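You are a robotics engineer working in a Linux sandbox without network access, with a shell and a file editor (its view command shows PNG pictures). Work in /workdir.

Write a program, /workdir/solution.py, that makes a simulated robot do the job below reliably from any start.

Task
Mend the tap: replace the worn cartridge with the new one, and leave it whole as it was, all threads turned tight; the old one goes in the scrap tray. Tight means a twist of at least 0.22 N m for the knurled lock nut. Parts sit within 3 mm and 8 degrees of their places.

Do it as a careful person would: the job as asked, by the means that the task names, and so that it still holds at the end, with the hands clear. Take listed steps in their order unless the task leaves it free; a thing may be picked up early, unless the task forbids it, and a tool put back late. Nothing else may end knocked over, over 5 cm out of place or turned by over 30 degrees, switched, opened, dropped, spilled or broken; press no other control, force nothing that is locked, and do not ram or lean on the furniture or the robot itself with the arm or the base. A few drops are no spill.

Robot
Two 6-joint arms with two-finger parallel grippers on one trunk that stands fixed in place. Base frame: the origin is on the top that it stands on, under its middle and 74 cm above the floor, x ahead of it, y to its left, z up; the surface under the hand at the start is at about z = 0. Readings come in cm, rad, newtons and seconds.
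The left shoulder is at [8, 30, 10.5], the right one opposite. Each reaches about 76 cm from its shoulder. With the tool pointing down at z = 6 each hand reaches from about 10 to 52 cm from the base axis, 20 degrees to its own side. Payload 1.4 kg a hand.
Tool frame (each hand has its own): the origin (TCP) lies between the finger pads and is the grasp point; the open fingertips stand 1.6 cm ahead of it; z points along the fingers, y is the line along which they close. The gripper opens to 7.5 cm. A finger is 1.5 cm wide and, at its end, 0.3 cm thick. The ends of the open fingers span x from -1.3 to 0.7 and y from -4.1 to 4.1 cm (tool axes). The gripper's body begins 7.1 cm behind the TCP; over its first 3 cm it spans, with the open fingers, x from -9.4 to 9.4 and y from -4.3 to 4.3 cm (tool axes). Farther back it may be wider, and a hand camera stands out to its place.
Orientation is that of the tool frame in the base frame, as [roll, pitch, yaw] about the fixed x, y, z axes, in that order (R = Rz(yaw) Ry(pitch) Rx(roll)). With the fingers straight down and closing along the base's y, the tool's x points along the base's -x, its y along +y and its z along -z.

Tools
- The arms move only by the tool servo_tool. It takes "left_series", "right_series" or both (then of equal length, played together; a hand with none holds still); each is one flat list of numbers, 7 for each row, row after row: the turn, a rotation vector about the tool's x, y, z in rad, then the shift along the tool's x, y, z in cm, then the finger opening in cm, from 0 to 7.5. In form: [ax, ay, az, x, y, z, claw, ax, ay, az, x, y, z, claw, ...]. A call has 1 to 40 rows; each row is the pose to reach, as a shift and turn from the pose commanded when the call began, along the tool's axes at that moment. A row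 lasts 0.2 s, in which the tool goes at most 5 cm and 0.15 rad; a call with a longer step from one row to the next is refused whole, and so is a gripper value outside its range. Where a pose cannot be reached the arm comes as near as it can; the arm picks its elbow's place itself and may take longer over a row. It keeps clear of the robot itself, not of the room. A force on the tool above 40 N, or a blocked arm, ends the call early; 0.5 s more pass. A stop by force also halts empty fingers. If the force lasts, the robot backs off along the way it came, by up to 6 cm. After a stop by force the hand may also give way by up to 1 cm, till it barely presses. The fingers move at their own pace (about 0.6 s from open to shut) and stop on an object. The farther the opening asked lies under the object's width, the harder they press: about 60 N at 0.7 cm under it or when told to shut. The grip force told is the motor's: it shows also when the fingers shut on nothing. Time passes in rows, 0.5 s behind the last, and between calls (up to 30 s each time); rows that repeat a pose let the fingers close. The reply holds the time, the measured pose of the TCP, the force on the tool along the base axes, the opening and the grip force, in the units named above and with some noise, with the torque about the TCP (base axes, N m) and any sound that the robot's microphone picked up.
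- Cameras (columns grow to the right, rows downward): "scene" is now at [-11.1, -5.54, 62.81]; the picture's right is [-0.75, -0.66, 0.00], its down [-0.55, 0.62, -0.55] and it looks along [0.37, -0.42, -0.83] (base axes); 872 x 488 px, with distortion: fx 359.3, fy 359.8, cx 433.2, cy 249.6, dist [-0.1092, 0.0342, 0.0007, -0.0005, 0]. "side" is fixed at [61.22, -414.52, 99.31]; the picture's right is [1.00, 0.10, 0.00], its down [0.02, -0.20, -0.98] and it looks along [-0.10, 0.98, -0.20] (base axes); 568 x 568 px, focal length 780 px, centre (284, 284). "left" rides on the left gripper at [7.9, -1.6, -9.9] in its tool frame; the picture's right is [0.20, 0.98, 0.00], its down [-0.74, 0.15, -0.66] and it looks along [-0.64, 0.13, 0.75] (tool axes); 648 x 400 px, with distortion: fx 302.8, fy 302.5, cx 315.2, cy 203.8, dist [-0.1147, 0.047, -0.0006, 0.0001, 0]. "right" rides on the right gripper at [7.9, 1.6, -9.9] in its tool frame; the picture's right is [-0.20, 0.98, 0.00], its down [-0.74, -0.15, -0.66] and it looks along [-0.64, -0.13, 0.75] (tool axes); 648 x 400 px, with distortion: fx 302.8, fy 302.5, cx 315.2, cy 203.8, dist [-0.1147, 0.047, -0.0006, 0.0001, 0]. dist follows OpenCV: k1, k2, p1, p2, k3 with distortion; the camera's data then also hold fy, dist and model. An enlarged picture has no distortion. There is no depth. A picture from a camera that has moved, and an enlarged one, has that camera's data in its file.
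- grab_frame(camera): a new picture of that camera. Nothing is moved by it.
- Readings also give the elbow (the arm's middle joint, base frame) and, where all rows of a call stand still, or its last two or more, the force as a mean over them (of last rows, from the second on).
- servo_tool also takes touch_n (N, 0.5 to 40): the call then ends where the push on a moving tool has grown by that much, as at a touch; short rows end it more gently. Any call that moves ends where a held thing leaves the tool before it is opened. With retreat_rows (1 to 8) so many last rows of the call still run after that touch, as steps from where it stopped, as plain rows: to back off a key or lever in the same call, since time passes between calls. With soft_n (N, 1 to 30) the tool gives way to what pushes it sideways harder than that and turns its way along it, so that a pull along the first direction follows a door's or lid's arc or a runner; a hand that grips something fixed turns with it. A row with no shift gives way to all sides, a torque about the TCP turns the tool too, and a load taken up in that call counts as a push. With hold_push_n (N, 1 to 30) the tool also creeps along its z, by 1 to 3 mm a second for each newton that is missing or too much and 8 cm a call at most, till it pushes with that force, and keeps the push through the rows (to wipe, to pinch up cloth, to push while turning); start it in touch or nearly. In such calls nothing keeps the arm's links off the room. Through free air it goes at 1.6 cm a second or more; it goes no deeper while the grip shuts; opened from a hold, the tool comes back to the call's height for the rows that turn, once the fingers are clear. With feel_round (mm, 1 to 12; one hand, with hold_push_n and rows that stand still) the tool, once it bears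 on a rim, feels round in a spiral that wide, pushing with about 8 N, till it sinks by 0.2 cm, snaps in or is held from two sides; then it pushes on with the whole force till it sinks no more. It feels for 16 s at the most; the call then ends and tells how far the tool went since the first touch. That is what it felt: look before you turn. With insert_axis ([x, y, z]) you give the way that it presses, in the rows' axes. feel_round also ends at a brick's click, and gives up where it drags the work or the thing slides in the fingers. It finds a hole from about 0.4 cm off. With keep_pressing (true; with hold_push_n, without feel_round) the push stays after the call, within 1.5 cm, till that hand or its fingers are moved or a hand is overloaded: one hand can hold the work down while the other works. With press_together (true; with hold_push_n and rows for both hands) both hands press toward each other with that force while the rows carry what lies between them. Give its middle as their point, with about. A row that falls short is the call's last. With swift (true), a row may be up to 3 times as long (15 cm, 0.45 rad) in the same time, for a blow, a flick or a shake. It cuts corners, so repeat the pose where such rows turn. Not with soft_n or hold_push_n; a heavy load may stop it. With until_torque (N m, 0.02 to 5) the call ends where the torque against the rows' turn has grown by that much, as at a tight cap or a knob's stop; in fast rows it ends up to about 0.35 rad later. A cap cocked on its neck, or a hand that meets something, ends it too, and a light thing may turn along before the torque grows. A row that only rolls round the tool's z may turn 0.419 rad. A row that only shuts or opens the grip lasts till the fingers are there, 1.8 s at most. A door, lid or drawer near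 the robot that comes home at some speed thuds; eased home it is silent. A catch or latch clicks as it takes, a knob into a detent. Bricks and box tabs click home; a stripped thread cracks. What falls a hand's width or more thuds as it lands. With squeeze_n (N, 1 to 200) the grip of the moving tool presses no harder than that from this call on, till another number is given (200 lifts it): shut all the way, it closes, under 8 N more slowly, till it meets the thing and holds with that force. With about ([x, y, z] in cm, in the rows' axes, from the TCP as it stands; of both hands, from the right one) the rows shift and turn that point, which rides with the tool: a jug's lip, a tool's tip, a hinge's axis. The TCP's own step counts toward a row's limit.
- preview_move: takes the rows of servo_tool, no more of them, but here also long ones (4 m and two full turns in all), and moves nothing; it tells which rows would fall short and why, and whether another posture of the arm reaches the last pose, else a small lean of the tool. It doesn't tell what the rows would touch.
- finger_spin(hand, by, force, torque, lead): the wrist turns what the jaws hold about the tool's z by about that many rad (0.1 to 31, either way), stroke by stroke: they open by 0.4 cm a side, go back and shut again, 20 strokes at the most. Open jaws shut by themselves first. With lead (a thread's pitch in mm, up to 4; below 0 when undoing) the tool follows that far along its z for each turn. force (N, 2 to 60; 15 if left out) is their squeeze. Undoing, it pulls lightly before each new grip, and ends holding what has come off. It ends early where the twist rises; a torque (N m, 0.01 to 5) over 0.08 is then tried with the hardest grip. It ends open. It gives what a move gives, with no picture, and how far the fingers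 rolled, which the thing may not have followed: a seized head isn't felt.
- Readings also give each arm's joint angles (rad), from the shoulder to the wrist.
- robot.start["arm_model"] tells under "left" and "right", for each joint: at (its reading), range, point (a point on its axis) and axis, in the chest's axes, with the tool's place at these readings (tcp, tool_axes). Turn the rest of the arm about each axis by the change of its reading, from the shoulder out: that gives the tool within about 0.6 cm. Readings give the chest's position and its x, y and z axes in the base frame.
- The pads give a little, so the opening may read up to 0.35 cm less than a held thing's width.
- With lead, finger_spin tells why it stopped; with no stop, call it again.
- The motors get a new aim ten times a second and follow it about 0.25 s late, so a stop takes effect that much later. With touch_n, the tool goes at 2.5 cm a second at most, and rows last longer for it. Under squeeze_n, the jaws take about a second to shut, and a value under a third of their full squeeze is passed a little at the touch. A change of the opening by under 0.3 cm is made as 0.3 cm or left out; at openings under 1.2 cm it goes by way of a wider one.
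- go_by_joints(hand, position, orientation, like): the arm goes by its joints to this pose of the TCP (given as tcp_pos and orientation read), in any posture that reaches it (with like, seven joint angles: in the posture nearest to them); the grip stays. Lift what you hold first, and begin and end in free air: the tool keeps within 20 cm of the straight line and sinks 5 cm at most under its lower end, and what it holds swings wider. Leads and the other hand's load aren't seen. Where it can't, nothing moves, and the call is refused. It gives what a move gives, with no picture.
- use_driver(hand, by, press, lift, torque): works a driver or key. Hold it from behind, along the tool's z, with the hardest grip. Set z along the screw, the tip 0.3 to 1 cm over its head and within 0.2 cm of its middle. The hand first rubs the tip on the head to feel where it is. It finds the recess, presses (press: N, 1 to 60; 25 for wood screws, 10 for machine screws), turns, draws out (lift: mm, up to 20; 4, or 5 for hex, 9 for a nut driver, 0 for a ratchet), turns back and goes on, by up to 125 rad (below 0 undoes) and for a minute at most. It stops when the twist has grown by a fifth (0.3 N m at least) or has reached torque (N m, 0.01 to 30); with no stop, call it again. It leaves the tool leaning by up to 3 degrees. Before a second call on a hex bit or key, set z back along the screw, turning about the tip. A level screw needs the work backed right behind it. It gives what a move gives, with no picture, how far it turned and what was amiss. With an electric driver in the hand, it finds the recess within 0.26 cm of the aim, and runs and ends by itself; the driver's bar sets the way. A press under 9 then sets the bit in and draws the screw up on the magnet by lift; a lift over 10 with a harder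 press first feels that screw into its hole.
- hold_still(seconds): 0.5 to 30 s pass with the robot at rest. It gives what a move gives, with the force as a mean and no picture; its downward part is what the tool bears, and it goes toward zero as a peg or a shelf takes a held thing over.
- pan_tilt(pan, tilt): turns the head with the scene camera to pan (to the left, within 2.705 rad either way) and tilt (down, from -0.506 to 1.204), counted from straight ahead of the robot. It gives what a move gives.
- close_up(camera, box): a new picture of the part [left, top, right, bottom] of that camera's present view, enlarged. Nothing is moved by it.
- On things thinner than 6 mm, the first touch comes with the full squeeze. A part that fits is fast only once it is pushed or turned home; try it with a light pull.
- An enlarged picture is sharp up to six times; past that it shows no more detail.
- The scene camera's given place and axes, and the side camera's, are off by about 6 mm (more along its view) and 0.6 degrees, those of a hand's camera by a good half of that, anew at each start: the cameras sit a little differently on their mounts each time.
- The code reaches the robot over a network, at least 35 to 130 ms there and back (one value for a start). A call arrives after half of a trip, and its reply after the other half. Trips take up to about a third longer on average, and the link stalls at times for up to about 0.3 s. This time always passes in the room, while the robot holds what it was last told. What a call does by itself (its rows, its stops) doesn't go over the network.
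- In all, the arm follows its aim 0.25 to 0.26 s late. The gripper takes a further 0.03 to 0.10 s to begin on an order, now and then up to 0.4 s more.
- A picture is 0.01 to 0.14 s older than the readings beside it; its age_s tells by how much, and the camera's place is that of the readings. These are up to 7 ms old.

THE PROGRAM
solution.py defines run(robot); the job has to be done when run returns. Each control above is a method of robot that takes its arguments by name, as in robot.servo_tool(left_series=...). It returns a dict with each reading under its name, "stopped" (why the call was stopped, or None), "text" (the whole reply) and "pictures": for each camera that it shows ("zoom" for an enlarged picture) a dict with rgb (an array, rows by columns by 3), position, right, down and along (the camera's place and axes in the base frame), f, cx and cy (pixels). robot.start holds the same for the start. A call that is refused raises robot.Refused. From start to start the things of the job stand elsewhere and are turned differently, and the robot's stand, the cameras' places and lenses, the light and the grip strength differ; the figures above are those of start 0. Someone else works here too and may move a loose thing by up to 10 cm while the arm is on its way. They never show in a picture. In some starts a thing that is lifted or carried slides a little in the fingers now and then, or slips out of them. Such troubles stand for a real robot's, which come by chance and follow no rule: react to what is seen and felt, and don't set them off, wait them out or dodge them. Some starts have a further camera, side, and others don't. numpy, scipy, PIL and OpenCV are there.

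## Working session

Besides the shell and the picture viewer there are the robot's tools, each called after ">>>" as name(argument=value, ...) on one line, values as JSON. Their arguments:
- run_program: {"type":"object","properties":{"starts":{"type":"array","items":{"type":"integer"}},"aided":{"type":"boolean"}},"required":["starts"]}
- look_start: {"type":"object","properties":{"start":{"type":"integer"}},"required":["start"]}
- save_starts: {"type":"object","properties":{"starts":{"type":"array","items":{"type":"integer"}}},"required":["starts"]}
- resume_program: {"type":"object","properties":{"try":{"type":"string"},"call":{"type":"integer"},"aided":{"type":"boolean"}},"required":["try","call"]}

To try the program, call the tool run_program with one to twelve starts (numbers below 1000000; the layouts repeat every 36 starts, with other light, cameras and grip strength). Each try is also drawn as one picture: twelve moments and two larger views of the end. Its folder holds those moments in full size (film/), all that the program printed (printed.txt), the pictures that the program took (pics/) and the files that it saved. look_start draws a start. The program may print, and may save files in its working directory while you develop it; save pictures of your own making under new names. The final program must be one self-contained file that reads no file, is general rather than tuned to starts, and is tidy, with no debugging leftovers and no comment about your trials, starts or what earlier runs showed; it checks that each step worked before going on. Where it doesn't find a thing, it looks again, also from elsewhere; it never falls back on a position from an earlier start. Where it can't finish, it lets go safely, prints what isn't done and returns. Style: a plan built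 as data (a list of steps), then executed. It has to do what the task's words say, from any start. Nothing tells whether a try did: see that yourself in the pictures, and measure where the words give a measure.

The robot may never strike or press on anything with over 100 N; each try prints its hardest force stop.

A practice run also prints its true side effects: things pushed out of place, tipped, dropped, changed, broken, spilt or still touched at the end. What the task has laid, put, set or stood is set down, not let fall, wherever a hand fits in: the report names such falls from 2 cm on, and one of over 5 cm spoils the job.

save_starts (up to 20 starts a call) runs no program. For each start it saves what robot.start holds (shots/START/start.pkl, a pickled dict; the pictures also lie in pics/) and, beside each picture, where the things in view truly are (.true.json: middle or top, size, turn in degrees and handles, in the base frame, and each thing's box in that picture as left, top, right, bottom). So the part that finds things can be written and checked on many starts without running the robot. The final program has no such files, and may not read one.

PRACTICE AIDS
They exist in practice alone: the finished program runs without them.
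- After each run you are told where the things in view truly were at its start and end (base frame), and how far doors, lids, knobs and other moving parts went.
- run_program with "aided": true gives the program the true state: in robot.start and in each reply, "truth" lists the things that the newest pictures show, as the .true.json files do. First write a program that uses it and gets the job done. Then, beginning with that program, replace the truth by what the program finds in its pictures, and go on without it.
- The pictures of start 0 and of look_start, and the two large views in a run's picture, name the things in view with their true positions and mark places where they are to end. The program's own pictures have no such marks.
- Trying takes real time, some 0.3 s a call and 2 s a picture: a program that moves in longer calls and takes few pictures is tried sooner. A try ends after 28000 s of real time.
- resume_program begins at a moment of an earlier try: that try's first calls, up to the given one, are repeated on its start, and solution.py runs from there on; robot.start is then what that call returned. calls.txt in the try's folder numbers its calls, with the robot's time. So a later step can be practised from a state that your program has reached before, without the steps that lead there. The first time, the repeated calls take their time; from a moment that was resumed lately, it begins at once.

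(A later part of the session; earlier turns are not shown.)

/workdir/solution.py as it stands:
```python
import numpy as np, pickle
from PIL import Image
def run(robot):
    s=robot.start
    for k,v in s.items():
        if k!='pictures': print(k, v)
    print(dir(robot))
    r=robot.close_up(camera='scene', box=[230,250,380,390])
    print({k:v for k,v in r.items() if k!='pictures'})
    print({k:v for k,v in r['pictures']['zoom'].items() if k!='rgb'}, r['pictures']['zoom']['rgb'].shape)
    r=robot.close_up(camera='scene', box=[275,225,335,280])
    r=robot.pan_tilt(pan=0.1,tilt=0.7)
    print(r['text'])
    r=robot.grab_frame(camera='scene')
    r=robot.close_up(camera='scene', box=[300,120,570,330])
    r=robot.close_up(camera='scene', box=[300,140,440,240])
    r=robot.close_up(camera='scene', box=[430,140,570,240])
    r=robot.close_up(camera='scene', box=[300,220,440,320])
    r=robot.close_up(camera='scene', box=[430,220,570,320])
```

View /workdir/runs/002_start0/pics/001_zoom.png

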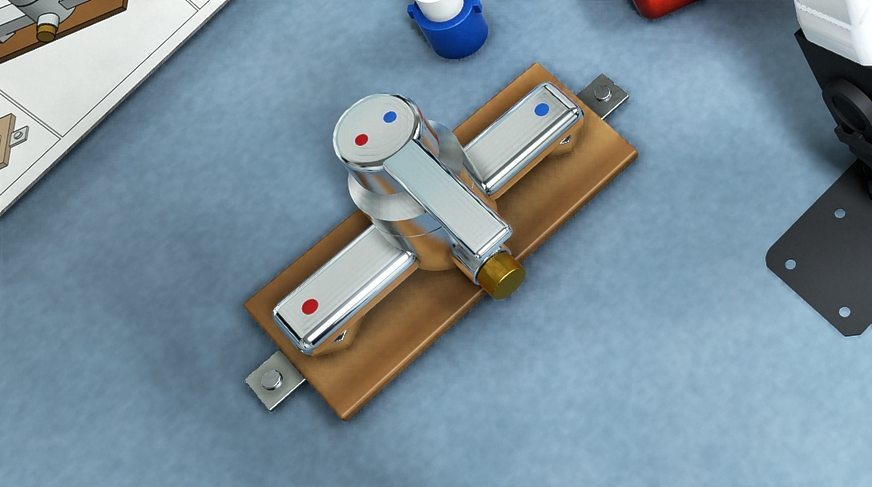

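View /workdir/runs/002_start0/pics/002_zoom.png

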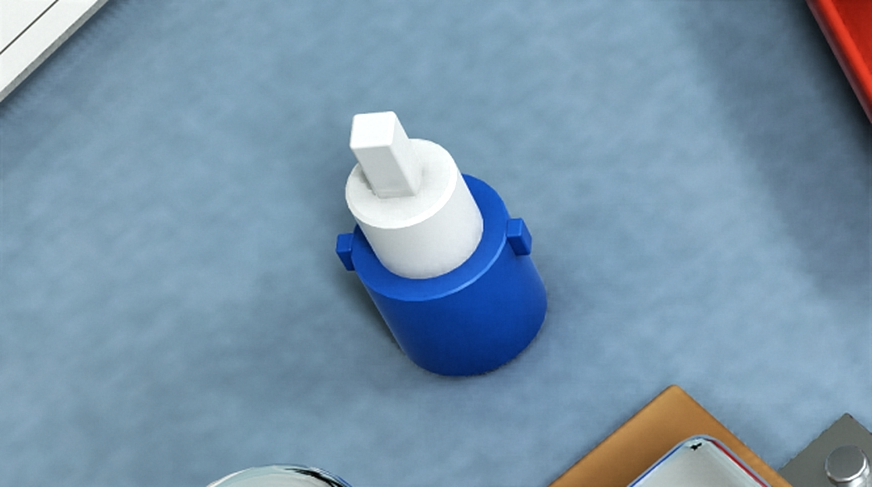

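View /workdir/runs/002_start0/pics/005_zoom.png

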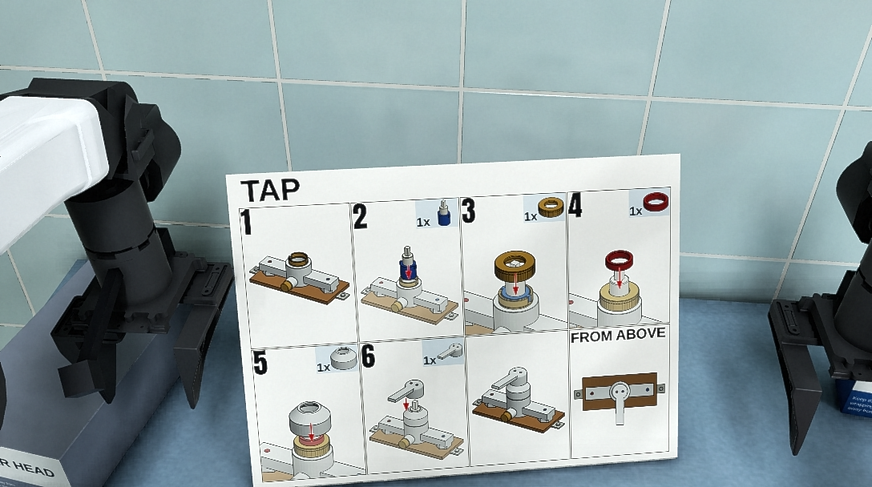

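View /workdir/runs/002_start0/pics/004_scene.png

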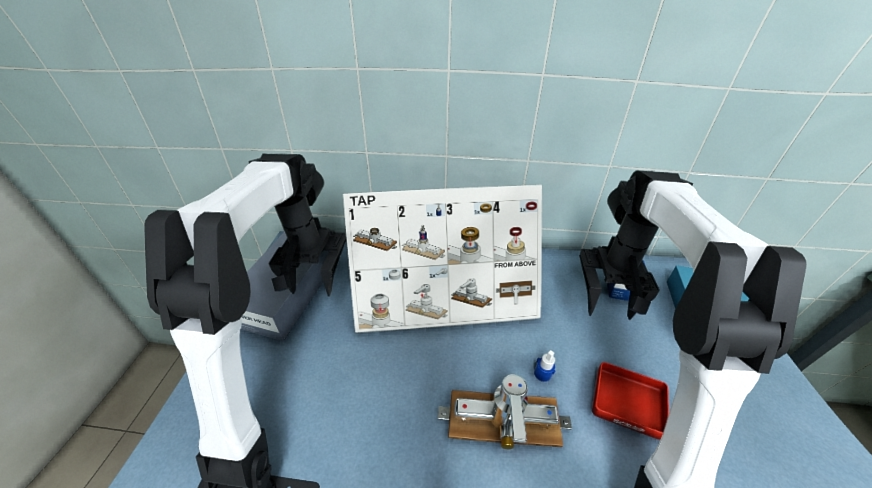

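View /workdir/runs/002_start0/pics/006_zoom.png

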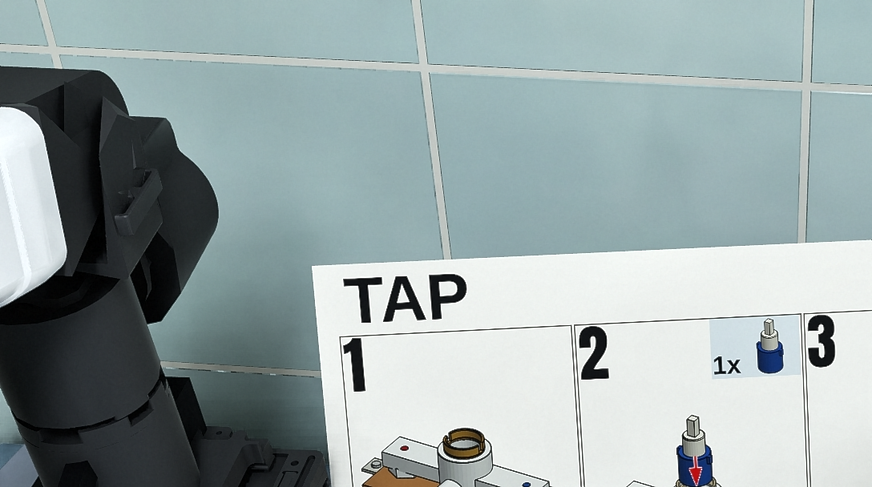

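View /workdir/runs/002_start0/pics/007_zoom.png

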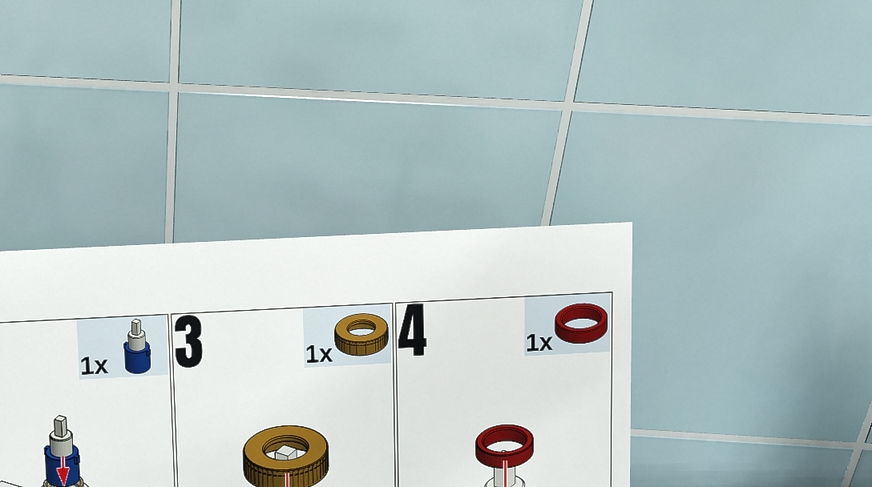

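View /workdir/runs/002_start0/pics/008_zoom.png

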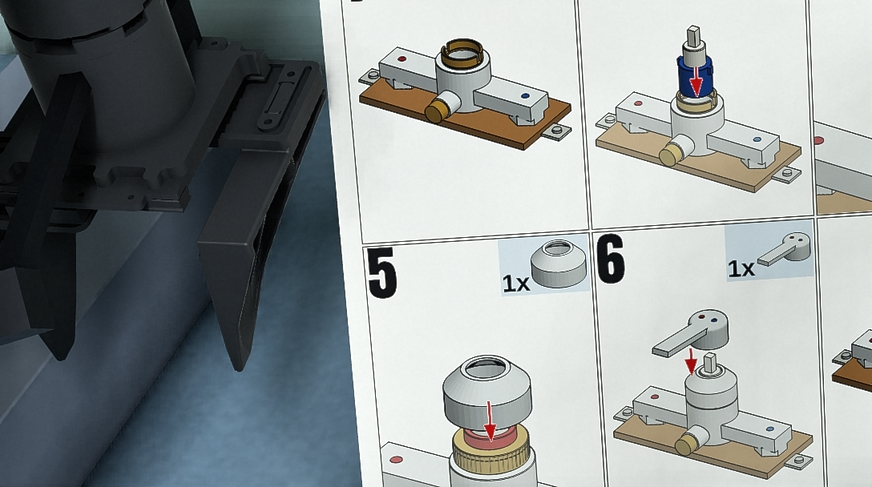

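```bash
cd /workdir; cat > summ.py <<'EOF'
import pickle, json, glob, sys
for s in range(36):
    try: d=pickle.load(open(f'shots/{s}/start.pkl','rb'))
    except: continue
    t={}
    for f in glob.glob(f'shots/{s}/pics/*.true.json'):
        j=json.load(open(f))
        if isinstance(j,dict): j=j.get('things',j)
        for o in j:
            if 'centre' in o: t[o['name']]=o
    print(s, d['right_tcp_pos'], d['head pan, tilt'], d['chest position'], list(d['pictures']))
    for n,o in t.items():
        if 'carton' in n: continue
        print('     ',n,o['centre'],o['size'],o['yaw'])
EOF
cat shots/0/pics/000_scene.true.json; python3 summ.py
```

```text
{"time_s": 0.0, "things": [{"name": "new cartridge", "centre": [33.4, -18.2, 3.8], "size": [4.1, 3.5, 7.6], "yaw": 48.0, "tilt": 0, "foot_top_z": [0.0, 7.6], "box": [293, 237, 317, 268]}, {"name": "chrome dome cover", "centre": [23.5, -10.0, 7.5], "size": [5.6, 5.6, 3.3], "yaw": -90.0, "tilt": 0, "foot_top_z": [5.8, 9.1], "box": [277, 285, 313, 320]}, {"name": "tap lever", "centre": [19.9, -10.0, 11.3], "size": [4.2, 11.4, 3.8], "yaw": -90.0, "tilt": 0, "foot_top_z": [9.3, 13.2], "box": [272, 277, 324, 327]}, {"name": "scrap tray", "top": [28.3, -34.1, 0.4], "size": [12.0, 10.0], "yaw": -109.0}, {"name": "scrap tray", "centre": [28.3, -34.1, 1.4], "size": [13.0, 11.0, 2.8], "yaw": -109.0, "tilt": 0, "foot_top_z": [0.0, 2.8], "box": [343, 195, 405, 256]}, {"name": "shower head carton", "centre": [50.0, 42.0, 4.0], "size": [14.0, 27.0, 8.0], "yaw": -99.0, "tilt": 0, "foot_top_z": [0.0, 8.0], "box": [-30, 340, 19, 509]}, {"name": "cartridge carton", "centre": [58.0, -41.0, 4.8], "size": [6.0, 5.0, 9.5], "yaw": -99.0, "tilt": 0, "foot_top_z": [0.0, 9.5], "box": [304, 111, 327, 161]}, {"name": "leaflet", "centre": [53.1, 3.1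, 13.3], "size": [42.0, 19.3, 26.5], "yaw": -79.0, "tilt": 0, "foot_top_z": [0.0, 26.5], "box": [-21, 95, 276, 390]}, {"name": "shower hose carton", "centre": [52.0, -62.0, 3.0], "size": [17.0, 20.0, 6.0], "yaw": -99.0, "tilt": 0, "foot_top_z": [0.0, 6.0], "box": [364, 87, 441, 140]}]}0 [39.93, -29.68, 13.07] [-0.846, 0.983] [0.0, 0.0, 10.5] ['scene', 'right', 'left', 'side']
      new cartridge [33.4, -18.2, 3.8] [4.1, 3.5, 7.6] 48.0
      chrome dome cover [23.5, -10.0, 7.5] [5.6, 5.6, 3.3] -90.0
      tap lever [19.9, -10.0, 11.3] [4.2, 11.4, 3.8] -90.0
      scrap tray [28.3, -34.1, 1.4] [13.0, 11.0, 2.8] -109.0
      leaflet [53.1, 3.1, 13.3] [42.0, 19.3, 26.5] -79.0
1 [39.93, -29.66, 13.08] [-0.188, 1.049] [-0.0, 0.02, 10.48] ['scene', 'right', 'left', 'side']
      new cartridge [34.4, -18.8, 3.8] [4.1, 3.5, 7.6] -64.0
      chrome dome cover [23.5, -10.0, 7.5] [5.6, 5.6, 3.3] -90.0
      tap lever [19.9, -10.0, 11.3] [4.2, 11.4, 3.8] -90.0
      scrap tray [36.9, -31.8, 1.4] [13.0, 11.0, 2.8] -25.0
      leaflet [58.8, -3.0, 13.3] [42.0, 19.3, 26.5] -88.0
2 [39.93, -29.67, 13.08] [-0.838, 1.175] [0.0, -0.0, 10.5] ['scene', 'right', 'left', 'side']
      new cartridge [34.8, -18.6, 3.8] [4.1, 3.5, 7.6] -72.0
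      chrome dome cover [23.5, -10.0, 7.5] [5.6, 5.6, 3.3] -90.0
      tap lever [19.9, -10.0, 11.3] [4.2, 11.4, 3.8] -90.0
      scrap tray [21.0, -41.4, 1.4] [13.0, 11.0, 2.8] -63.0
      leaflet [56.6, -0.8, 13.3] [42.0, 19.3, 26.5] -85.0
3 [39.97, -29.66, 13.08] [-0.311, 1.038] [-0.01, 0.02, 10.5] ['scene', 'right', 'left']
      new cartridge [29.8, -26.2, 3.8] [4.1, 3.5, 7.6] 6.0
      chrome dome cover [23.5, -10.0, 7.5] [5.6, 5.6, 3.3] -90.0
      tap lever [19.9, -10.0, 11.3] [4.2, 11.4, 3.8] -90.0
      scrap tray [34.6, -40.2, 1.4] [13.0, 11.0, 2.8] -69.0
      leaflet [57.8, -3.0, 13.3] [42.0, 19.3, 26.5] -83.0
4 [38.94, -21.9, 13.07] [-0.721, 0.915] [0.0, 0.0, 10.51] ['scene', 'right', 'left', 'side']
      new cartridge [32.8, -21.2, 3.8] [4.1, 3.5, 7.6] -37.0
      chrome dome cover [23.5, -20.0, 7.5] [5.6, 5.6, 3.3] -90.0
      tap lever [19.9, -20.0, 11.3] [4.2, 11.4, 3.8] -90.0
      leaflet [52.1, -20.7, 13.3] [42.0, 19.3, 26.5] -106.0
      scrap tray [16.9, -49.6, 1.4] [13.0, 11.0, 2.8] -113.0
5 [39.93, -29.66, 13.06] [-0.927, 0.874] [-0.0, -0.02, 10.49] ['scene', 'right', 'left', 'side']
      new cartridge [28.2, -39.2, 3.8] [4.1, 3.5, 7.6] -141.0
      chrome dome cover [23.5, -20.0, 7.5] [5.6, 5.6, 3.3] -90.0
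      tap lever [19.9, -20.0, 11.3] [4.2, 11.4, 3.8] -90.0
      leaflet [57.4, -21.1, 13.3] [42.0, 19.3, 26.5] -102.0
      scrap tray [14.5, -53.4, 1.4] [13.0, 11.0, 2.8] -62.0
6 [39.91, -29.65, 13.07] [-0.78, 0.922] [-0.0, 0.01, 10.49] ['scene', 'right', 'left']
      new cartridge [34.7, -16.3, 3.8] [4.1, 3.5, 7.6] -139.0
      chrome dome cover [23.5, -10.0, 7.5] [5.6, 5.6, 3.3] -90.0
      tap lever [19.9, -10.0, 11.3] [4.2, 11.4, 3.8] -90.0
      scrap tray [39.3, -38.8, 1.4] [13.0, 11.0, 2.8] -100.0
      leaflet [58.5, -4.2, 13.3] [42.0, 19.3, 26.5] -78.0
7 [39.95, -29.69, 13.06] [-0.539, 0.846] [-0.0, -0.01, 10.5] ['scene', 'right', 'left', 'side']
      new cartridge [33.3, -19.9, 3.8] [4.1, 3.5, 7.6] -124.0
      chrome dome cover [23.5, -20.0, 7.5] [5.6, 5.6, 3.3] -90.0
      tap lever [19.9, -20.0, 11.3] [4.2, 11.4, 3.8] -90.0
      leaflet [59.8, -11.7, 13.3] [42.0, 19.3, 26.5] -93.0
      scrap tray [19.4, -43.9, 1.4] [13.0, 11.0, 2.8] 83.0
8 [39.99, -29.66, 13.07] [-0.489, 1.021] [0.0, -0.0, 10.5] ['scene', 'right', 'left', 'side']
      new cartridge [34.9, -24.4, 3.8] [4.1, 3.5, 7.6] 130.0
      chrome dome cover [23.5, -20.0, 7.5] [5.6, 5.6, 3.3] -90.0
      tap lever [19.9, -20.0, 11.3] [4.2, 11.4, 3.8] -90.0
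      leaflet [58.2, -7.4, 13.3] [42.0, 19.3, 26.5] -101.0
      scrap tray [14.6, -53.4, 1.4] [13.0, 11.0, 2.8] -53.0
9 [39.98, -29.71, 13.06] [-0.785, 0.89] [-0.0, 0.02, 10.49] ['scene', 'right', 'left']
      new cartridge [34.5, -34.0, 3.8] [4.1, 3.5, 7.6] -8.0
      chrome dome cover [23.5, -10.0, 7.5] [5.6, 5.6, 3.3] -90.0
      tap lever [19.9, -10.0, 11.3] [4.2, 11.4, 3.8] -90.0
      scrap tray [23.4, -34.6, 1.4] [13.0, 11.0, 2.8] -96.0
      leaflet [52.9, -6.9, 13.3] [42.0, 19.3, 26.5] -82.0
10 [39.94, -29.66, 13.06] [-0.953, 0.965] [-0.01, 0.02, 10.51] ['scene', 'right', 'left', 'side']
      new cartridge [34.2, -19.5, 3.8] [4.1, 3.5, 7.6] 124.0
      chrome dome cover [23.5, -10.0, 7.5] [5.6, 5.6, 3.3] -90.0
      tap lever [19.9, -10.0, 11.3] [4.2, 11.4, 3.8] -90.0
      scrap tray [27.0, -37.6, 1.4] [13.0, 11.0, 2.8] -68.0
      leaflet [58.5, -3.1, 13.3] [42.0, 19.3, 26.5] -101.0
11 [39.96, -29.71, 13.07] [-0.182, 0.88] [0.0, 0.01, 10.5] ['scene', 'right', 'left', 'side']
      new cartridge [38.7, -23.6, 3.8] [4.1, 3.5, 7.6] -84.0
      chrome dome cover [23.5, -10.0, 7.5] [5.6, 5.6, 3.3] -90.0
      tap lever [19.9, -10.0, 11.3] [4.2, 11.4, 3.8] -90.0
      scrap tray [30.7, -40.2, 1.4] [13.0, 11.0, 2.8] -105.0
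      leaflet [55.0, -12.1, 13.3] [42.0, 19.3, 26.5] -92.0
12 [39.97, -29.68, 13.06] [-0.433, 1.016] [0.01, -0.01, 10.5] ['scene', 'right', 'left', 'side']
      new cartridge [38.4, -8.6, 3.8] [4.1, 3.5, 7.6] -19.0
      chrome dome cover [23.5, -10.0, 7.5] [5.6, 5.6, 3.3] -90.0
      tap lever [19.9, -10.0, 11.3] [4.2, 11.4, 3.8] -90.0
      scrap tray [31.9, -36.6, 1.4] [13.0, 11.0, 2.8] -91.0
      leaflet [55.6, -12.2, 13.3] [42.0, 19.3, 26.5] -81.0
13 [38.92, -21.89, 13.06] [-0.855, 0.986] [-0.0, 0.0, 10.5] ['scene', 'right', 'left', 'side']
      new cartridge [14.2, -0.7, 3.8] [4.1, 3.5, 7.6] -174.0
      chrome dome cover [23.5, -10.0, 7.5] [5.6, 5.6, 3.3] -90.0
      tap lever [19.9, -10.0, 11.3] [4.2, 11.4, 3.8] -90.0
      leaflet [53.5, -9.7, 13.3] [42.0, 19.3, 26.5] -105.0
      scrap tray [25.8, -33.0, 1.4] [13.0, 11.0, 2.8] -67.0
14 [39.96, -29.68, 13.06] [-0.374, 1.066] [0.0, 0.01, 10.5] ['scene', 'right', 'left', 'side']
      new cartridge [32.4, -35.0, 3.8] [4.1, 3.5, 7.6] -119.0
      chrome dome cover [23.5, -20.0, 7.5] [5.6, 5.6, 3.3] -90.0
      tap lever [19.9, -20.0, 11.3] [4.2, 11.4, 3.8] -90.0
      leaflet [62.6, -21.2, 13.3] [42.0, 19.3, 26.5] -91.0
      scrap tray [18.2, -46.7, 1.4] [13.0, 11.0, 2.8] -116.0
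15 [39.96, -29.69, 13.04] [-0.77, 0.881] [0.01, 0.02, 10.5] ['scene', 'right', 'left', 'side']
      new cartridge [12.9, -16.2, 3.8] [4.1, 3.5, 7.6] -177.0
      chrome dome cover [23.5, -10.0, 7.5] [5.6, 5.6, 3.3] -90.0
      tap lever [19.9, -10.0, 11.3] [4.2, 11.4, 3.8] -90.0
      scrap tray [40.7, -38.9, 1.4] [13.0, 11.0, 2.8] -111.0
      leaflet [52.6, -7.4, 13.3] [42.0, 19.3, 26.5] -91.0
16 [39.95, -29.68, 13.06] [-0.953, 1.021] [0.01, 0.01, 10.52] ['scene', 'right', 'left', 'side']
      new cartridge [34.2, -17.2, 3.8] [4.1, 3.5, 7.6] -153.0
      chrome dome cover [23.5, -10.0, 7.5] [5.6, 5.6, 3.3] -90.0
      tap lever [19.9, -10.0, 11.3] [4.2, 11.4, 3.8] -90.0
      scrap tray [29.8, -37.0, 1.4] [13.0, 11.0, 2.8] 145.0
      leaflet [54.7, -3.6, 13.3] [42.0, 19.3, 26.5] -94.0
17 [39.95, -29.7, 13.08] [-0.668, 0.826] [0.0, 0.02, 10.51] ['scene', 'right', 'left', 'side']
      new cartridge [33.8, -41.1, 3.8] [4.1, 3.5, 7.6] -117.0
      chrome dome cover [23.5, -20.0, 7.5] [5.6, 5.6, 3.3] -90.0
      tap lever [19.9, -20.0, 11.3] [4.2, 11.4, 3.8] -90.0
      leaflet [59.6, -12.9, 13.3] [42.0, 19.3, 26.5] -94.0
      scrap tray [16.9, -47.0, 1.4] [13.0, 11.0, 2.8] -111.0
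18 [39.9, -29.7, 13.04] [-0.093, 1.201] [-0.02, -0.01, 10.5] ['scene', 'right', 'left', 'side']
      new cartridge [29.1, 13.3, 3.8] [4.1, 3.5, 7.6] 166.0
      chrome dome cover [13.5, 10.0, 7.5] [5.6, 5.6, 3.3] -90.0
      tap lever [9.9, 10.0, 11.3] [4.2, 11.4, 3.8] -90.0
      leaflet [52.2, 8.9, 13.3] [42.0, 19.3, 26.5] -89.0
      scrap tray [15.4, -11.9, 1.4] [13.0, 11.0, 2.8] -109.0
19 [39.98, -29.7, 13.06] [-0.325, 1.0] [0.0, -0.01, 10.5] ['scene', 'right', 'left', 'side']
      new cartridge [11.8, -13.6, 3.8] [4.1, 3.5, 7.6] 75.0
      chrome dome cover [23.5, -10.0, 7.5] [5.6, 5.6, 3.3] -90.0
      tap lever [19.9, -10.0, 11.3] [4.2, 11.4, 3.8] -90.0
      scrap tray [27.2, -43.4, 1.4] [13.0, 11.0, 2.8] -121.0
      leaflet [50.0, 1.8, 13.3] [42.0, 19.3, 26.5] -101.0
```

```bash
cd /workdir; mkdir -p view; cat > mont.py <<'EOF'
import sys, cv2, numpy as np
def mont(files, out, cols=3, w=600, labels=None):
    ims=[]
    for i,f in enumerate(files):
        im=cv2.imread(f) if isinstance(f,str) else f
        h=int(im.shape[0]*w/im.shape[1]); im=cv2.resize(im,(w,h),interpolation=cv2.INTER_AREA if im.shape[1]>w else cv2.INTER_CUBIC)
        lab=labels[i] if labels else (f[-32:] if isinstance(f,str) else str(i))
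        cv2.putText(im,lab,(4,14),0,0.45,(0,0,0),3); cv2.putText(im,lab,(4,14),0,0.45,(0,255,255),1)
        ims.append(im)
    H=max(i.shape[0] for i in ims)
    ims=[np.pad(i,((0,H-i.shape[0]),(0,0),(0,0))) for i in ims]
    while len(ims)%cols: ims.append(np.zeros_like(ims[0]))
    cv2.imwrite(out,np.vstack([np.hstack(ims[i:i+cols]) for i in range(0,len(ims),cols)]))
if __name__=='__main__':
    mont(sys.argv[4:], sys.argv[1], int(sys.argv[2]), int(sys.argv[3]))
EOF
python3 mont.py view/a.png 3 620 $(for s in 1 2 3 4 5 6 7 8 9; do echo shots/$s/pics/000_scene.png; done); python3 mont.py view/b.png 3 620 $(for s in 10 11 12 13 14 15 17 18 19; do echo shots/$s/pics/000_scene.png; done)
```

```text
(no output)
```

View /workdir/view/a.png

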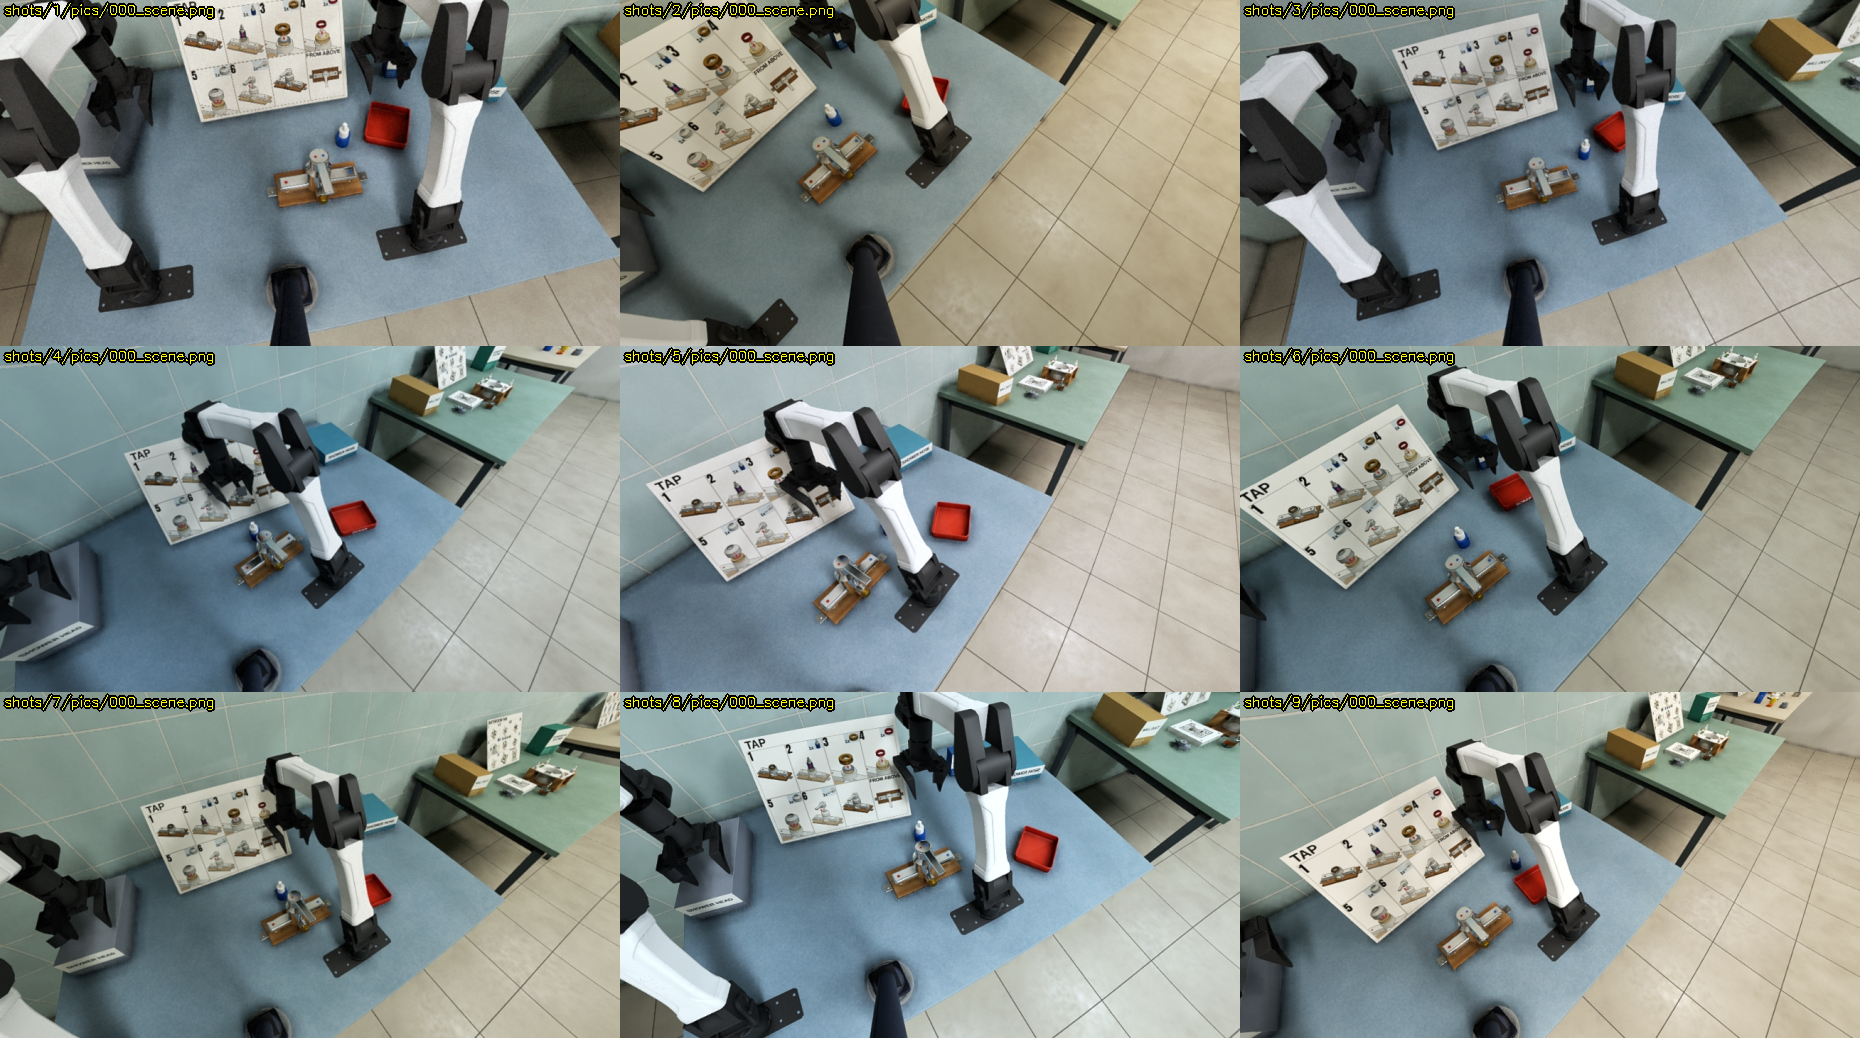

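View /workdir/view/b.png

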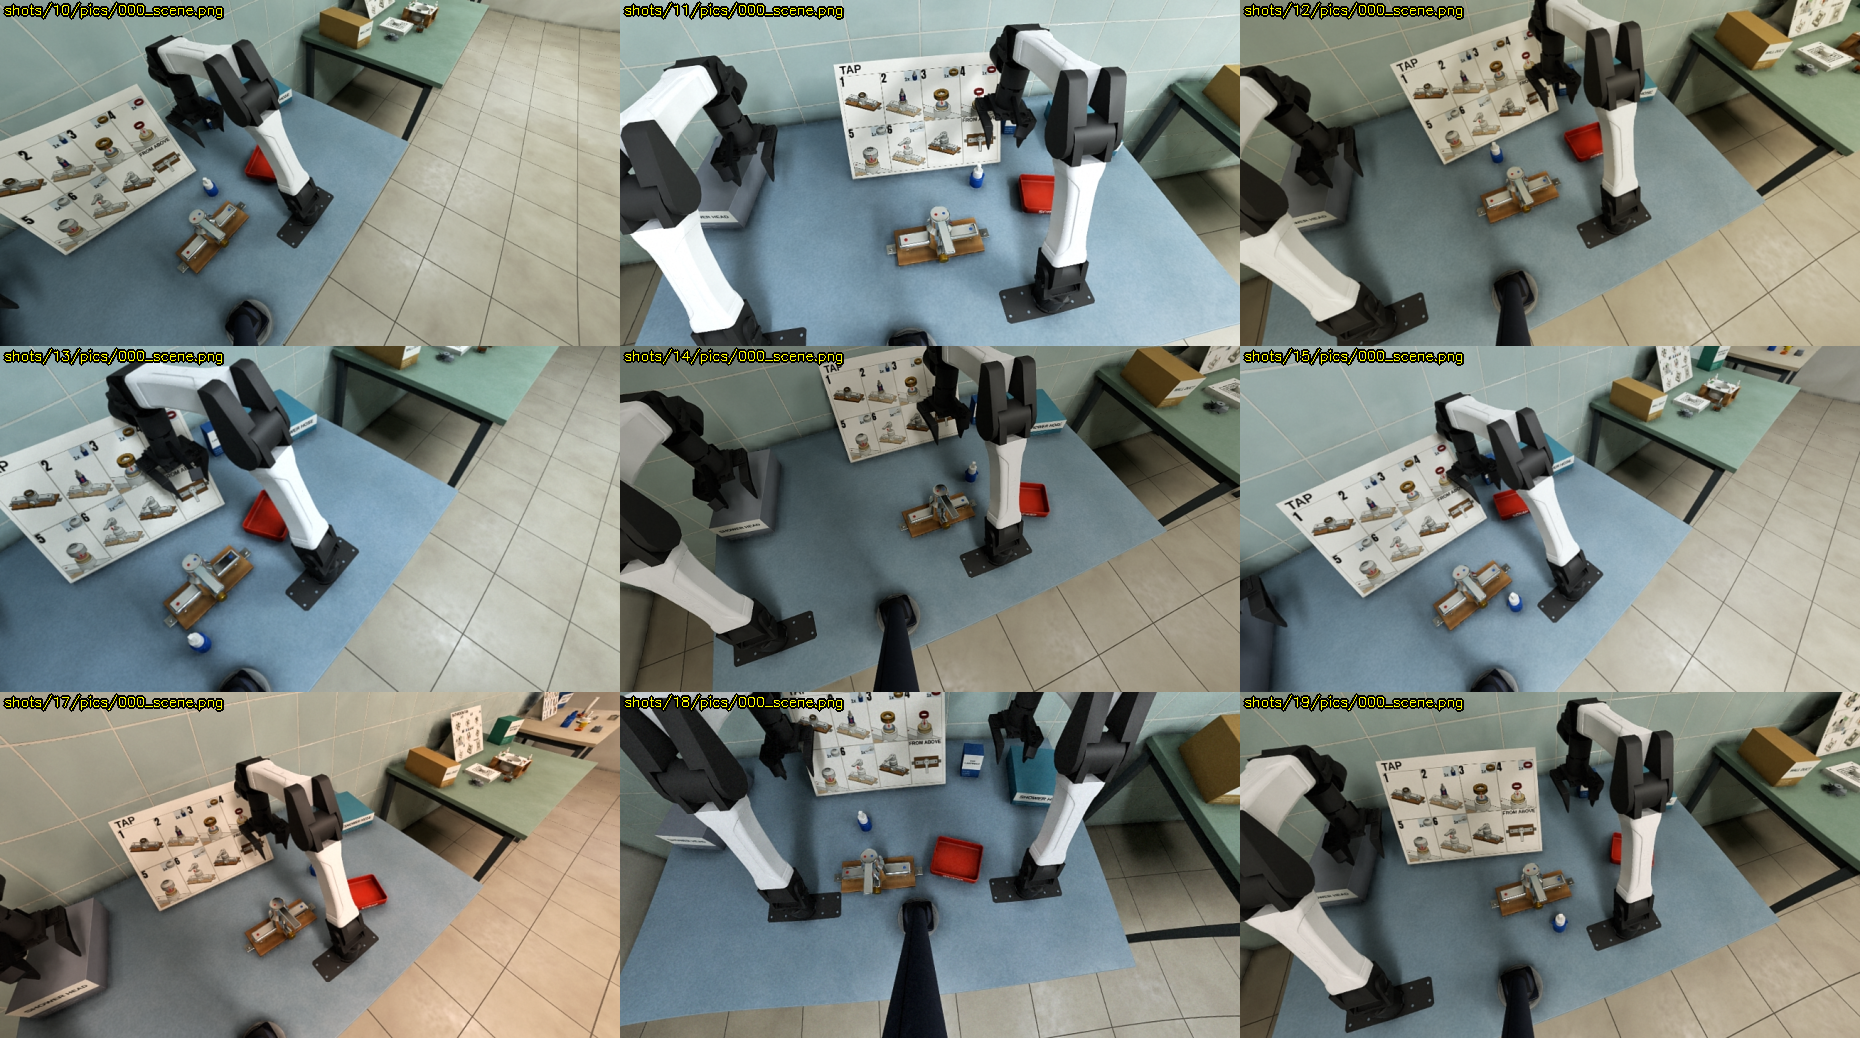

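```bash
cd /workdir; cat > kin.py <<'EOF'
import numpy as np, pickle
from scipy.spatial.transform import Rotation as Rot
from scipy.optimize import least_squares
class Arm:
    def __init__(s, m, chest):
        idx=[0,1,3,4,5,6]
        s.q0=np.array(m['at'])[idx]; s.rng=np.array(m['range'])[idx]
        s.p=np.array(m['point'])[idx]+chest; s.a=np.array(m['axis'])[idx]; s.a/=np.linalg.norm(s.a,axis=1)[:,None]
        s.tcp=np.array(m['tcp'])+chest; s.R=Rot.from_matrix(np.array(m['tool_axes']).T).as_matrix()
    def fk(s,q,full=False):
        R=np.eye(3); t=np.zeros(3); ps=[];ax=[]
        for i in range(6):
            ps.append(R@s.p[i]+t); ax.append(R@s.a[i])
            Ri=Rot.from_rotvec(s.a[i]*(q[i]-s.q0[i])).as_matrix()
            t=R@(s.p[i]-Ri@s.p[i])+t; R=R@Ri
        if full: return R@s.R, R@s.tcp+t, np.array(ps), np.array(ax)
        return R@s.R, R@s.tcp+t
    def ik(s,R,p,q=None):
        q=s.q0.copy() if q is None else q
        def f(q):
            Rq,pq=s.fk(q); return np.r_[pq-p,20*Rot.from_matrix(Rq@R.T).as_rotvec()]
        r=least_squares(f,np.clip(q,s.rng[:,0]+1e-4,s.rng[:,1]-1e-4),bounds=(s.rng[:,0],s.rng[:,1]))
        return r.x, np.linalg.norm(r.fun)
def down(yaw):
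    return Rot.from_euler('z',yaw).as_matrix()@np.diag([-1.,1,-1])
if __name__=='__main__':
    d=pickle.load(open('shots/0/start.pkl','rb'))
    A=Arm(d['arm_model']['right'],np.array(d['chest position']))
    np.set_printoptions(precision=2,suppress=True)
    for xy in [(23.5,-10),(23.5,-20),(13.5,10),(34,-40),(12,-13),(40,-20)]:
        az=np.arctan2(xy[1]+30,xy[0]-6)
        for dy in [-1.57,-.8,0,.8,1.57]:
            zs=[z for z in range(0,30) if A.ik(down(az+dy),np.r_[xy,z])[1]<0.05]
            print(xy,round(np.degrees(az)),dy,(min(zs),max(zs)) if zs else None, A.ik(down(az+dy),np.r_[xy,10])[0])
EOF
python3 kin.py
```

```text
(23.5, -10) 49 -1.57 (0, 18) [ 0.69 -0.    1.93  1.22  1.57  1.41]
(23.5, -10) 49 -0.8 (0, 17) [0.75 0.1  1.82 1.22 1.57 0.69]
(23.5, -10) 49 0 (0, 17) [0.85 0.15 1.77 1.23 1.57 0.  ]
(23.5, -10) 49 0.8 (0, 17) [ 0.96  0.1   1.82  1.22  1.57 -0.69]
(23.5, -10) 49 1.57 (0, 18) [ 1.02 -0.    1.93  1.22  1.57 -1.41]
(23.5, -20) 30 -1.57 (0, 17) [ 0.3  -0.25  2.14  1.25  1.57  1.35]
(23.5, -20) 30 -0.8 (0, 17) [ 0.38 -0.14  2.05  1.23  1.57  0.66]
(23.5, -20) 30 0 (0, 17) [ 0.52 -0.1   2.02  1.22  1.57  0.  ]
(23.5, -20) 30 0.8 (0, 17) [ 0.65 -0.14  2.05  1.23  1.57 -0.66]
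(23.5, -20) 30 1.57 (0, 17) [ 0.73 -0.25  2.14  1.25  1.57 -1.35]
(13.5, 10) 79 -1.57 (0, 13) [1.28 0.55 1.22 1.37 1.57 1.46]
(13.5, 10) 79 -0.8 (0, 11) [1.31 0.69 0.99 1.46 1.57 0.73]
(13.5, 10) 79 0 (0, 10) [1.39 0.76 0.87 1.51 1.57 0.  ]
(13.5, 10) 79 0.8 (0, 11) [ 1.46  0.69  0.99  1.46  1.57 -0.73]
(13.5, 10) 79 1.57 (0, 13) [ 1.49  0.55  1.23  1.37  1.57 -1.46]
(34, -40) -20 -1.57 (0, 17) [-0.49  0.11  1.81  1.22  1.57  1.42]
(34, -40) -20 -0.8 (0, 17) [-0.44  0.22  1.68  1.24  1.57  0.7 ]
(34, -40) -20 0 (0, 17) [-0.34  0.27  1.62  1.25  1.57  0.  ]
(34, -40) -20 0.8 (0, 17) [-0.25  0.22  1.68  1.24  1.57 -0.7 ]
(34, -40) -20 1.57 (0, 17) [-0.2   0.11  1.81  1.22  1.57 -1.42]
(12, -13) 71 -1.57 (0, 16) [ 0.99 -0.33  2.2   1.27  1.57  1.33]
(12, -13) 71 -0.8 (0, 17) [ 1.08 -0.22  2.12  1.24  1.57  0.65]
(12, -13) 71 0 (0, 17) [ 1.23 -0.18  2.09  1.23  1.57  0.  ]
(12, -13) 71 0.8 (0, 17) [ 1.38 -0.22  2.12  1.24  1.57 -0.65]
(12, -13) 71 1.57 (0, 16) [ 1.47 -0.33  2.2   1.27  1.57 -1.33]
(40, -20) 16 -1.57 (0, 16) [0.16 0.33 1.54 1.27 1.57 1.45]
(40, -20) 16 -0.8 (0, 15) [0.2  0.45 1.37 1.32 1.57 0.72]
(40, -20) 16 0 (0, 14) [0.29 0.5  1.3  1.34 1.57 0.  ]
(40, -20) 16 0.8 (0, 15) [ 0.37  0.45  1.38  1.32  1.57 -0.72]
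(40, -20) 16 1.57 (0, 16) [ 0.41  0.33  1.54  1.27  1.57 -1.45]
```

```bash
cd /workdir; cat > devlib.py <<'EOF'
import numpy as np, pickle, cv2, time
from scipy.spatial.transform import Rotation as Rot
np.set_printoptions(precision=2,suppress=True,linewidth=200)
def rv(v): return Rot.from_rotvec(v).as_matrix()
def logR(R): return Rot.from_matrix(R).as_rotvec()
def Rz(a): return rv([0,0,a])
def down(yaw): return Rz(yaw)@np.diag([-1.,1,-1])
LOG=[]
class Dev:
    def __init__(s,robot):
        s.robot=robot; s.last=robot.start; s.cmd={}; s.claw={}; s.n=0
        for h in ('left','right'):
            s.cmd[h]=s.pose(h); s.claw[h]=min(7.5,s.last[h+'_gripper_width']+0.02)
    def pose(s,h): return Rot.from_euler('xyz',s.last[h+'_orientation']).as_matrix(), np.array(s.last[h+'_tcp_pos'])
    def call(s,name,**kw):
        r=getattr(s.robot,name)(**kw); s.n+=1
        if 'right_tcp_pos' in r: s.last=r
        LOG.append((s.n,name,kw,{k:(v if k!='pictures' else {c:{a:b for a,b in p.items() if a!='rgb'} for c,p in v.items()}) for k,v in r.items()},{h:s.cmd[h] for h in s.cmd}))
        return r
    def save(s): pickle.dump(LOG,open('log.pkl','wb'))
    def move(s,h,R=None,p=None,claw=None,step=2.5,astep=0.12,hold=0,show=True,**kw):
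        R0,p0=s.cmd[h]; R=R0 if R is None else R; p=p0 if p is None else np.array(p,float)
        if claw is not None: s.claw[h]=claw
        w=logR(R0.T@R); d=R0.T@(p-p0)
        n=int(max(1,np.ceil(np.linalg.norm(w)/astep),np.ceil(np.linalg.norm(d)/step)))
        rows=[np.r_[w*min(i,n)/n,d*min(i,n)/n,s.claw[h]] for i in range(1,n+1+hold)]
        s.cmd[h]=(R,p)
        r=s.call('servo_tool',**{h+'_series':[float(x) for x in np.ravel(rows)]},**kw)
        if show: s.show(h)
        return r
    def show(s,h):
        r=s.last; R,p=s.pose(h); Rc,pc=s.cmd[h]
        print(s.n,'t',r['time'],'p',p,'err',p-pc,'rot',np.degrees(logR(R@Rc.T)),'F',r[h+'_wrist_force'],'T',r[h+'_ft_torque'],'w',r[h+'_gripper_width'],r[h+'_finger_force'],r['stopped'] or '', list(r.get('pictures',{})))
EOF
cat > exp.py <<'EOF'
def run(robot):
    D=Dev(robot); h='right'
    az=0.85
    D.call('pan_tilt',pan=-0.3,tilt=1.0)
    r=D.move(h,down(0.4),[33,-22,17]); print(r['text'])
    D.call('grab_frame',camera=h)
    D.move(h,down(az),[28,-5,17])
    D.call('grab_frame',camera=h)
    D.move(h,down(az),[23.5,-10,17])
    D.call('grab_frame',camera=h)
    D.move(h,down(0),[23.5,-10,17])
    D.call('grab_frame',camera=h)
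    D.call('grab_frame',camera='scene')
    for i in range(6):
        D.move(h,p=D.cmd[h][1]+[0.2,0,0])
    for i in range(6):
        D.move(h,p=D.cmd[h][1]+[0,0.2,0])
    for i in range(6):
        D.move(h,p=D.cmd[h][1]+[-0.2,-0.2,0])
    for c in (6,4.5,3,1.5,0):
        D.move(h,claw=c,hold=3)
        D.call('grab_frame',camera=h)
    D.move(h,claw=7.5,hold=3)
    # the left hand looks from the side
    D.move('left',down(-0.9),[28,14,15])
    D.move('left',Rz(-1.2)@rv([0,-0.5,0])@down(0),[21,3,10])
    D.call('grab_frame',camera='left')
    D.call('grab_frame',camera='scene')
    D.save()
EOF
cat devlib.py exp.py > solution.py
```

```text
(no output)
```

>>> run_program(starts=[0], aided=true)

```text
start 0: the program ran to its end; ended at 40 s after 43 calls; force stops 0; side effects: none; picture: runs/003_start0/film.png
truly, at the start (base frame, cm): new cartridge middle [33.4, -18.2, 3.8], turned 48.0 degrees; chrome dome cover middle [23.5, -10.0, 7.5], turned -90.0 degrees; tap lever middle [19.9, -10.0, 11.3], turned -90.0 degrees; scrap tray top [28.3, -34.1, 0.4], turned -109.0 degrees; scrap tray middle [28.3, -34.1, 1.4], turned -109.0 degrees; shower head carton middle [50.0, 42.0, 4.0], turned -99.0 degrees; cartridge carton middle [58.0, -41.0, 4.8], turned -99.0 degrees; leaflet middle [53.1, 3.1, 13.3], turned -79.0 degrees; shower hose carton middle [52.0, -62.0, 3.0], turned -99.0 degrees
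truly, at the end (base frame, cm): new cartridge middle [33.4, -18.2, 3.8], turned 48.0 degrees; chrome dome cover middle [23.5, -10.0, 7.5], turned -90.0 degrees; tap lever middle [19.9, -10.0, 11.3], turned -90.0 degrees; scrap tray top [28.3, -34.1, 0.4], turned -109.0 degrees; scrap tray middle [28.3, -34.1, 1.4], turned -109.0 degrees; leaflet middle [53.1, 3.1, 13.3], turned -79.0 degrees; cartridge carton middle [58.0, -41.0, 4.8], turned -99.0 degrees
[]
19 t 17.2 p [ 25.69 -15.32  16.8 ] err [ 0.99 -5.92 -0.2 ] rot [ 0.22  0.21 -9.26] F [-4.0, -3.6, -3.1] T [0.02, 0.06, 0.05] w 7.49 0.1  []
20 t 18.0 p [ 25.74 -15.17  16.81] err [ 1.04 -5.97 -0.19] rot [ 0.34  0.2  -9.26] F [-3.1, -3.9, -3.4] T [0.01, 0.02, 0.05] w 7.49 0.0  []
21 t 18.9 p [ 25.68 -14.98  16.73] err [ 0.98 -5.98 -0.27] rot [ 0.23  0.27 -9.14] F [-3.2, -2.8, -2.4] T [-0.01, 0.05, 0.06] w 7.49 0.1  []
22 t 19.7 p [ 25.78 -14.69  16.78] err [ 1.08 -5.89 -0.22] rot [ 0.33  0.15 -9.14] F [-2.9, -3.2, -1.9] T [-0.01, 0.03, 0.03] w 7.49 0.1  []
23 t 20.6 p [ 25.6  -14.75  16.77] err [ 1.1  -5.75 -0.23] rot [ 0.22  0.15 -9.32] F [4.0, 2.1, 1.8] T [0.04, 0.05, 0.03] w 7.49 0.1  []
24 t 21.4 p [ 25.38 -14.87  16.76] err [ 1.08 -5.67 -0.24] rot [ 0.23  0.27 -9.32] F [4.2, 2.2, 3.2] T [-0.01, 0.03, 0.02] w 7.49 0.1  []
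25 t 22.3 p [ 25.15 -15.12  16.75] err [ 1.05 -5.72 -0.25] rot [ 0.23  0.27 -9.49] F [3.8, 2.9, 2.3] T [0.02, 0.04, 0.02] w 7.49 0.1  []
26 t 23.1 p [ 24.93 -15.24  16.85] err [ 1.03 -5.64 -0.15] rot [ 0.33  0.09 -9.49] F [3.7, 2.7, 1.6] T [0.01, 0.03, 0.04] w 7.49 0.1  []
27 t 24.0 p [ 24.71 -15.41  16.84] err [ 1.01 -5.61 -0.16] rot [ 0.34  0.2  -9.49] F [3.3, 1.9, 2.8] T [0.03, 0.02, 0.02] w 7.49 0.0  []
28 t 24.8 p [ 24.46 -15.59  16.84] err [ 0.96 -5.59 -0.16] rot [ 0.33  0.09 -9.49] F [2.9, 1.6, 2.4] T [0.02, 0.03, 0.01] w 7.49 0.1  []
29 t 26.4 p [ 24.42 -15.62  16.86] err [ 0.92 -5.62 -0.14] rot [ 0.33  0.09 -9.49] F [3.4, 2.3, 2.7] T [0.04, 0.02, -0.01] w 6.01 0.1  []
31 t 28.3 p [ 24.3  -15.67  16.79] err [ 0.8  -5.67 -0.21] rot [ 0.22  0.21 -9.49] F [0.3, 0.4, -0.9] T [0.01, 0.09, -0.01] w 4.5 0.0  []
33 t 30.1 p [ 24.3  -15.67  16.79] err [ 0.8  -5.67 -0.21] rot [ 0.22  0.21 -9.6 ] F [-0.2, 0.1, -0.1] T [0.02, 0.07, -0.02] w 2.99 0.1  []
35 t 31.9 p [ 24.31 -15.68  16.79] err [ 0.81 -5.68 -0.21] rot [ 0.21  0.1  -9.6 ] F [-0.1, 0.8, -0.1] T [0.01, 0.05, -0.01] w 1.51 0.0  []
37 t 33.8 p [ 24.32 -15.68  16.8 ] err [ 0.82 -5.68 -0.2 ] rot [ 0.21  0.1  -9.6 ] F [-0.1, 0.8, -0.9] T [0.01, 0.07, -0.02] w 0.0 45.9  []
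39 t 35.9 p [ 24.33 -15.68  16.8 ] err [ 0.83 -5.68 -0.2 ] rot [ 0.33  0.09 -9.6 ] F [-0.1, -0.2, -1.1] T [0.02, 0.08, -0.02] w 7.46 0.1  []
40 t 38.1 p [28.17 13.73 14.87] err [ 0.17 -0.27 -0.13] rot [-0.33  0.14  0.88] F [1.4, -2.0, -0.4] T [-0.05, -0.07, 0.06] w 7.49 0.1  []
41 t 39.9 p [20.88  3.52  9.75] err [-0.12  0.52 -0.25] rot [ 2.2   0.82 -0.25] F [1.9, -4.1, 1.5] T [0.08, -0.03, -0.02] w 7.49 0.1  []
```

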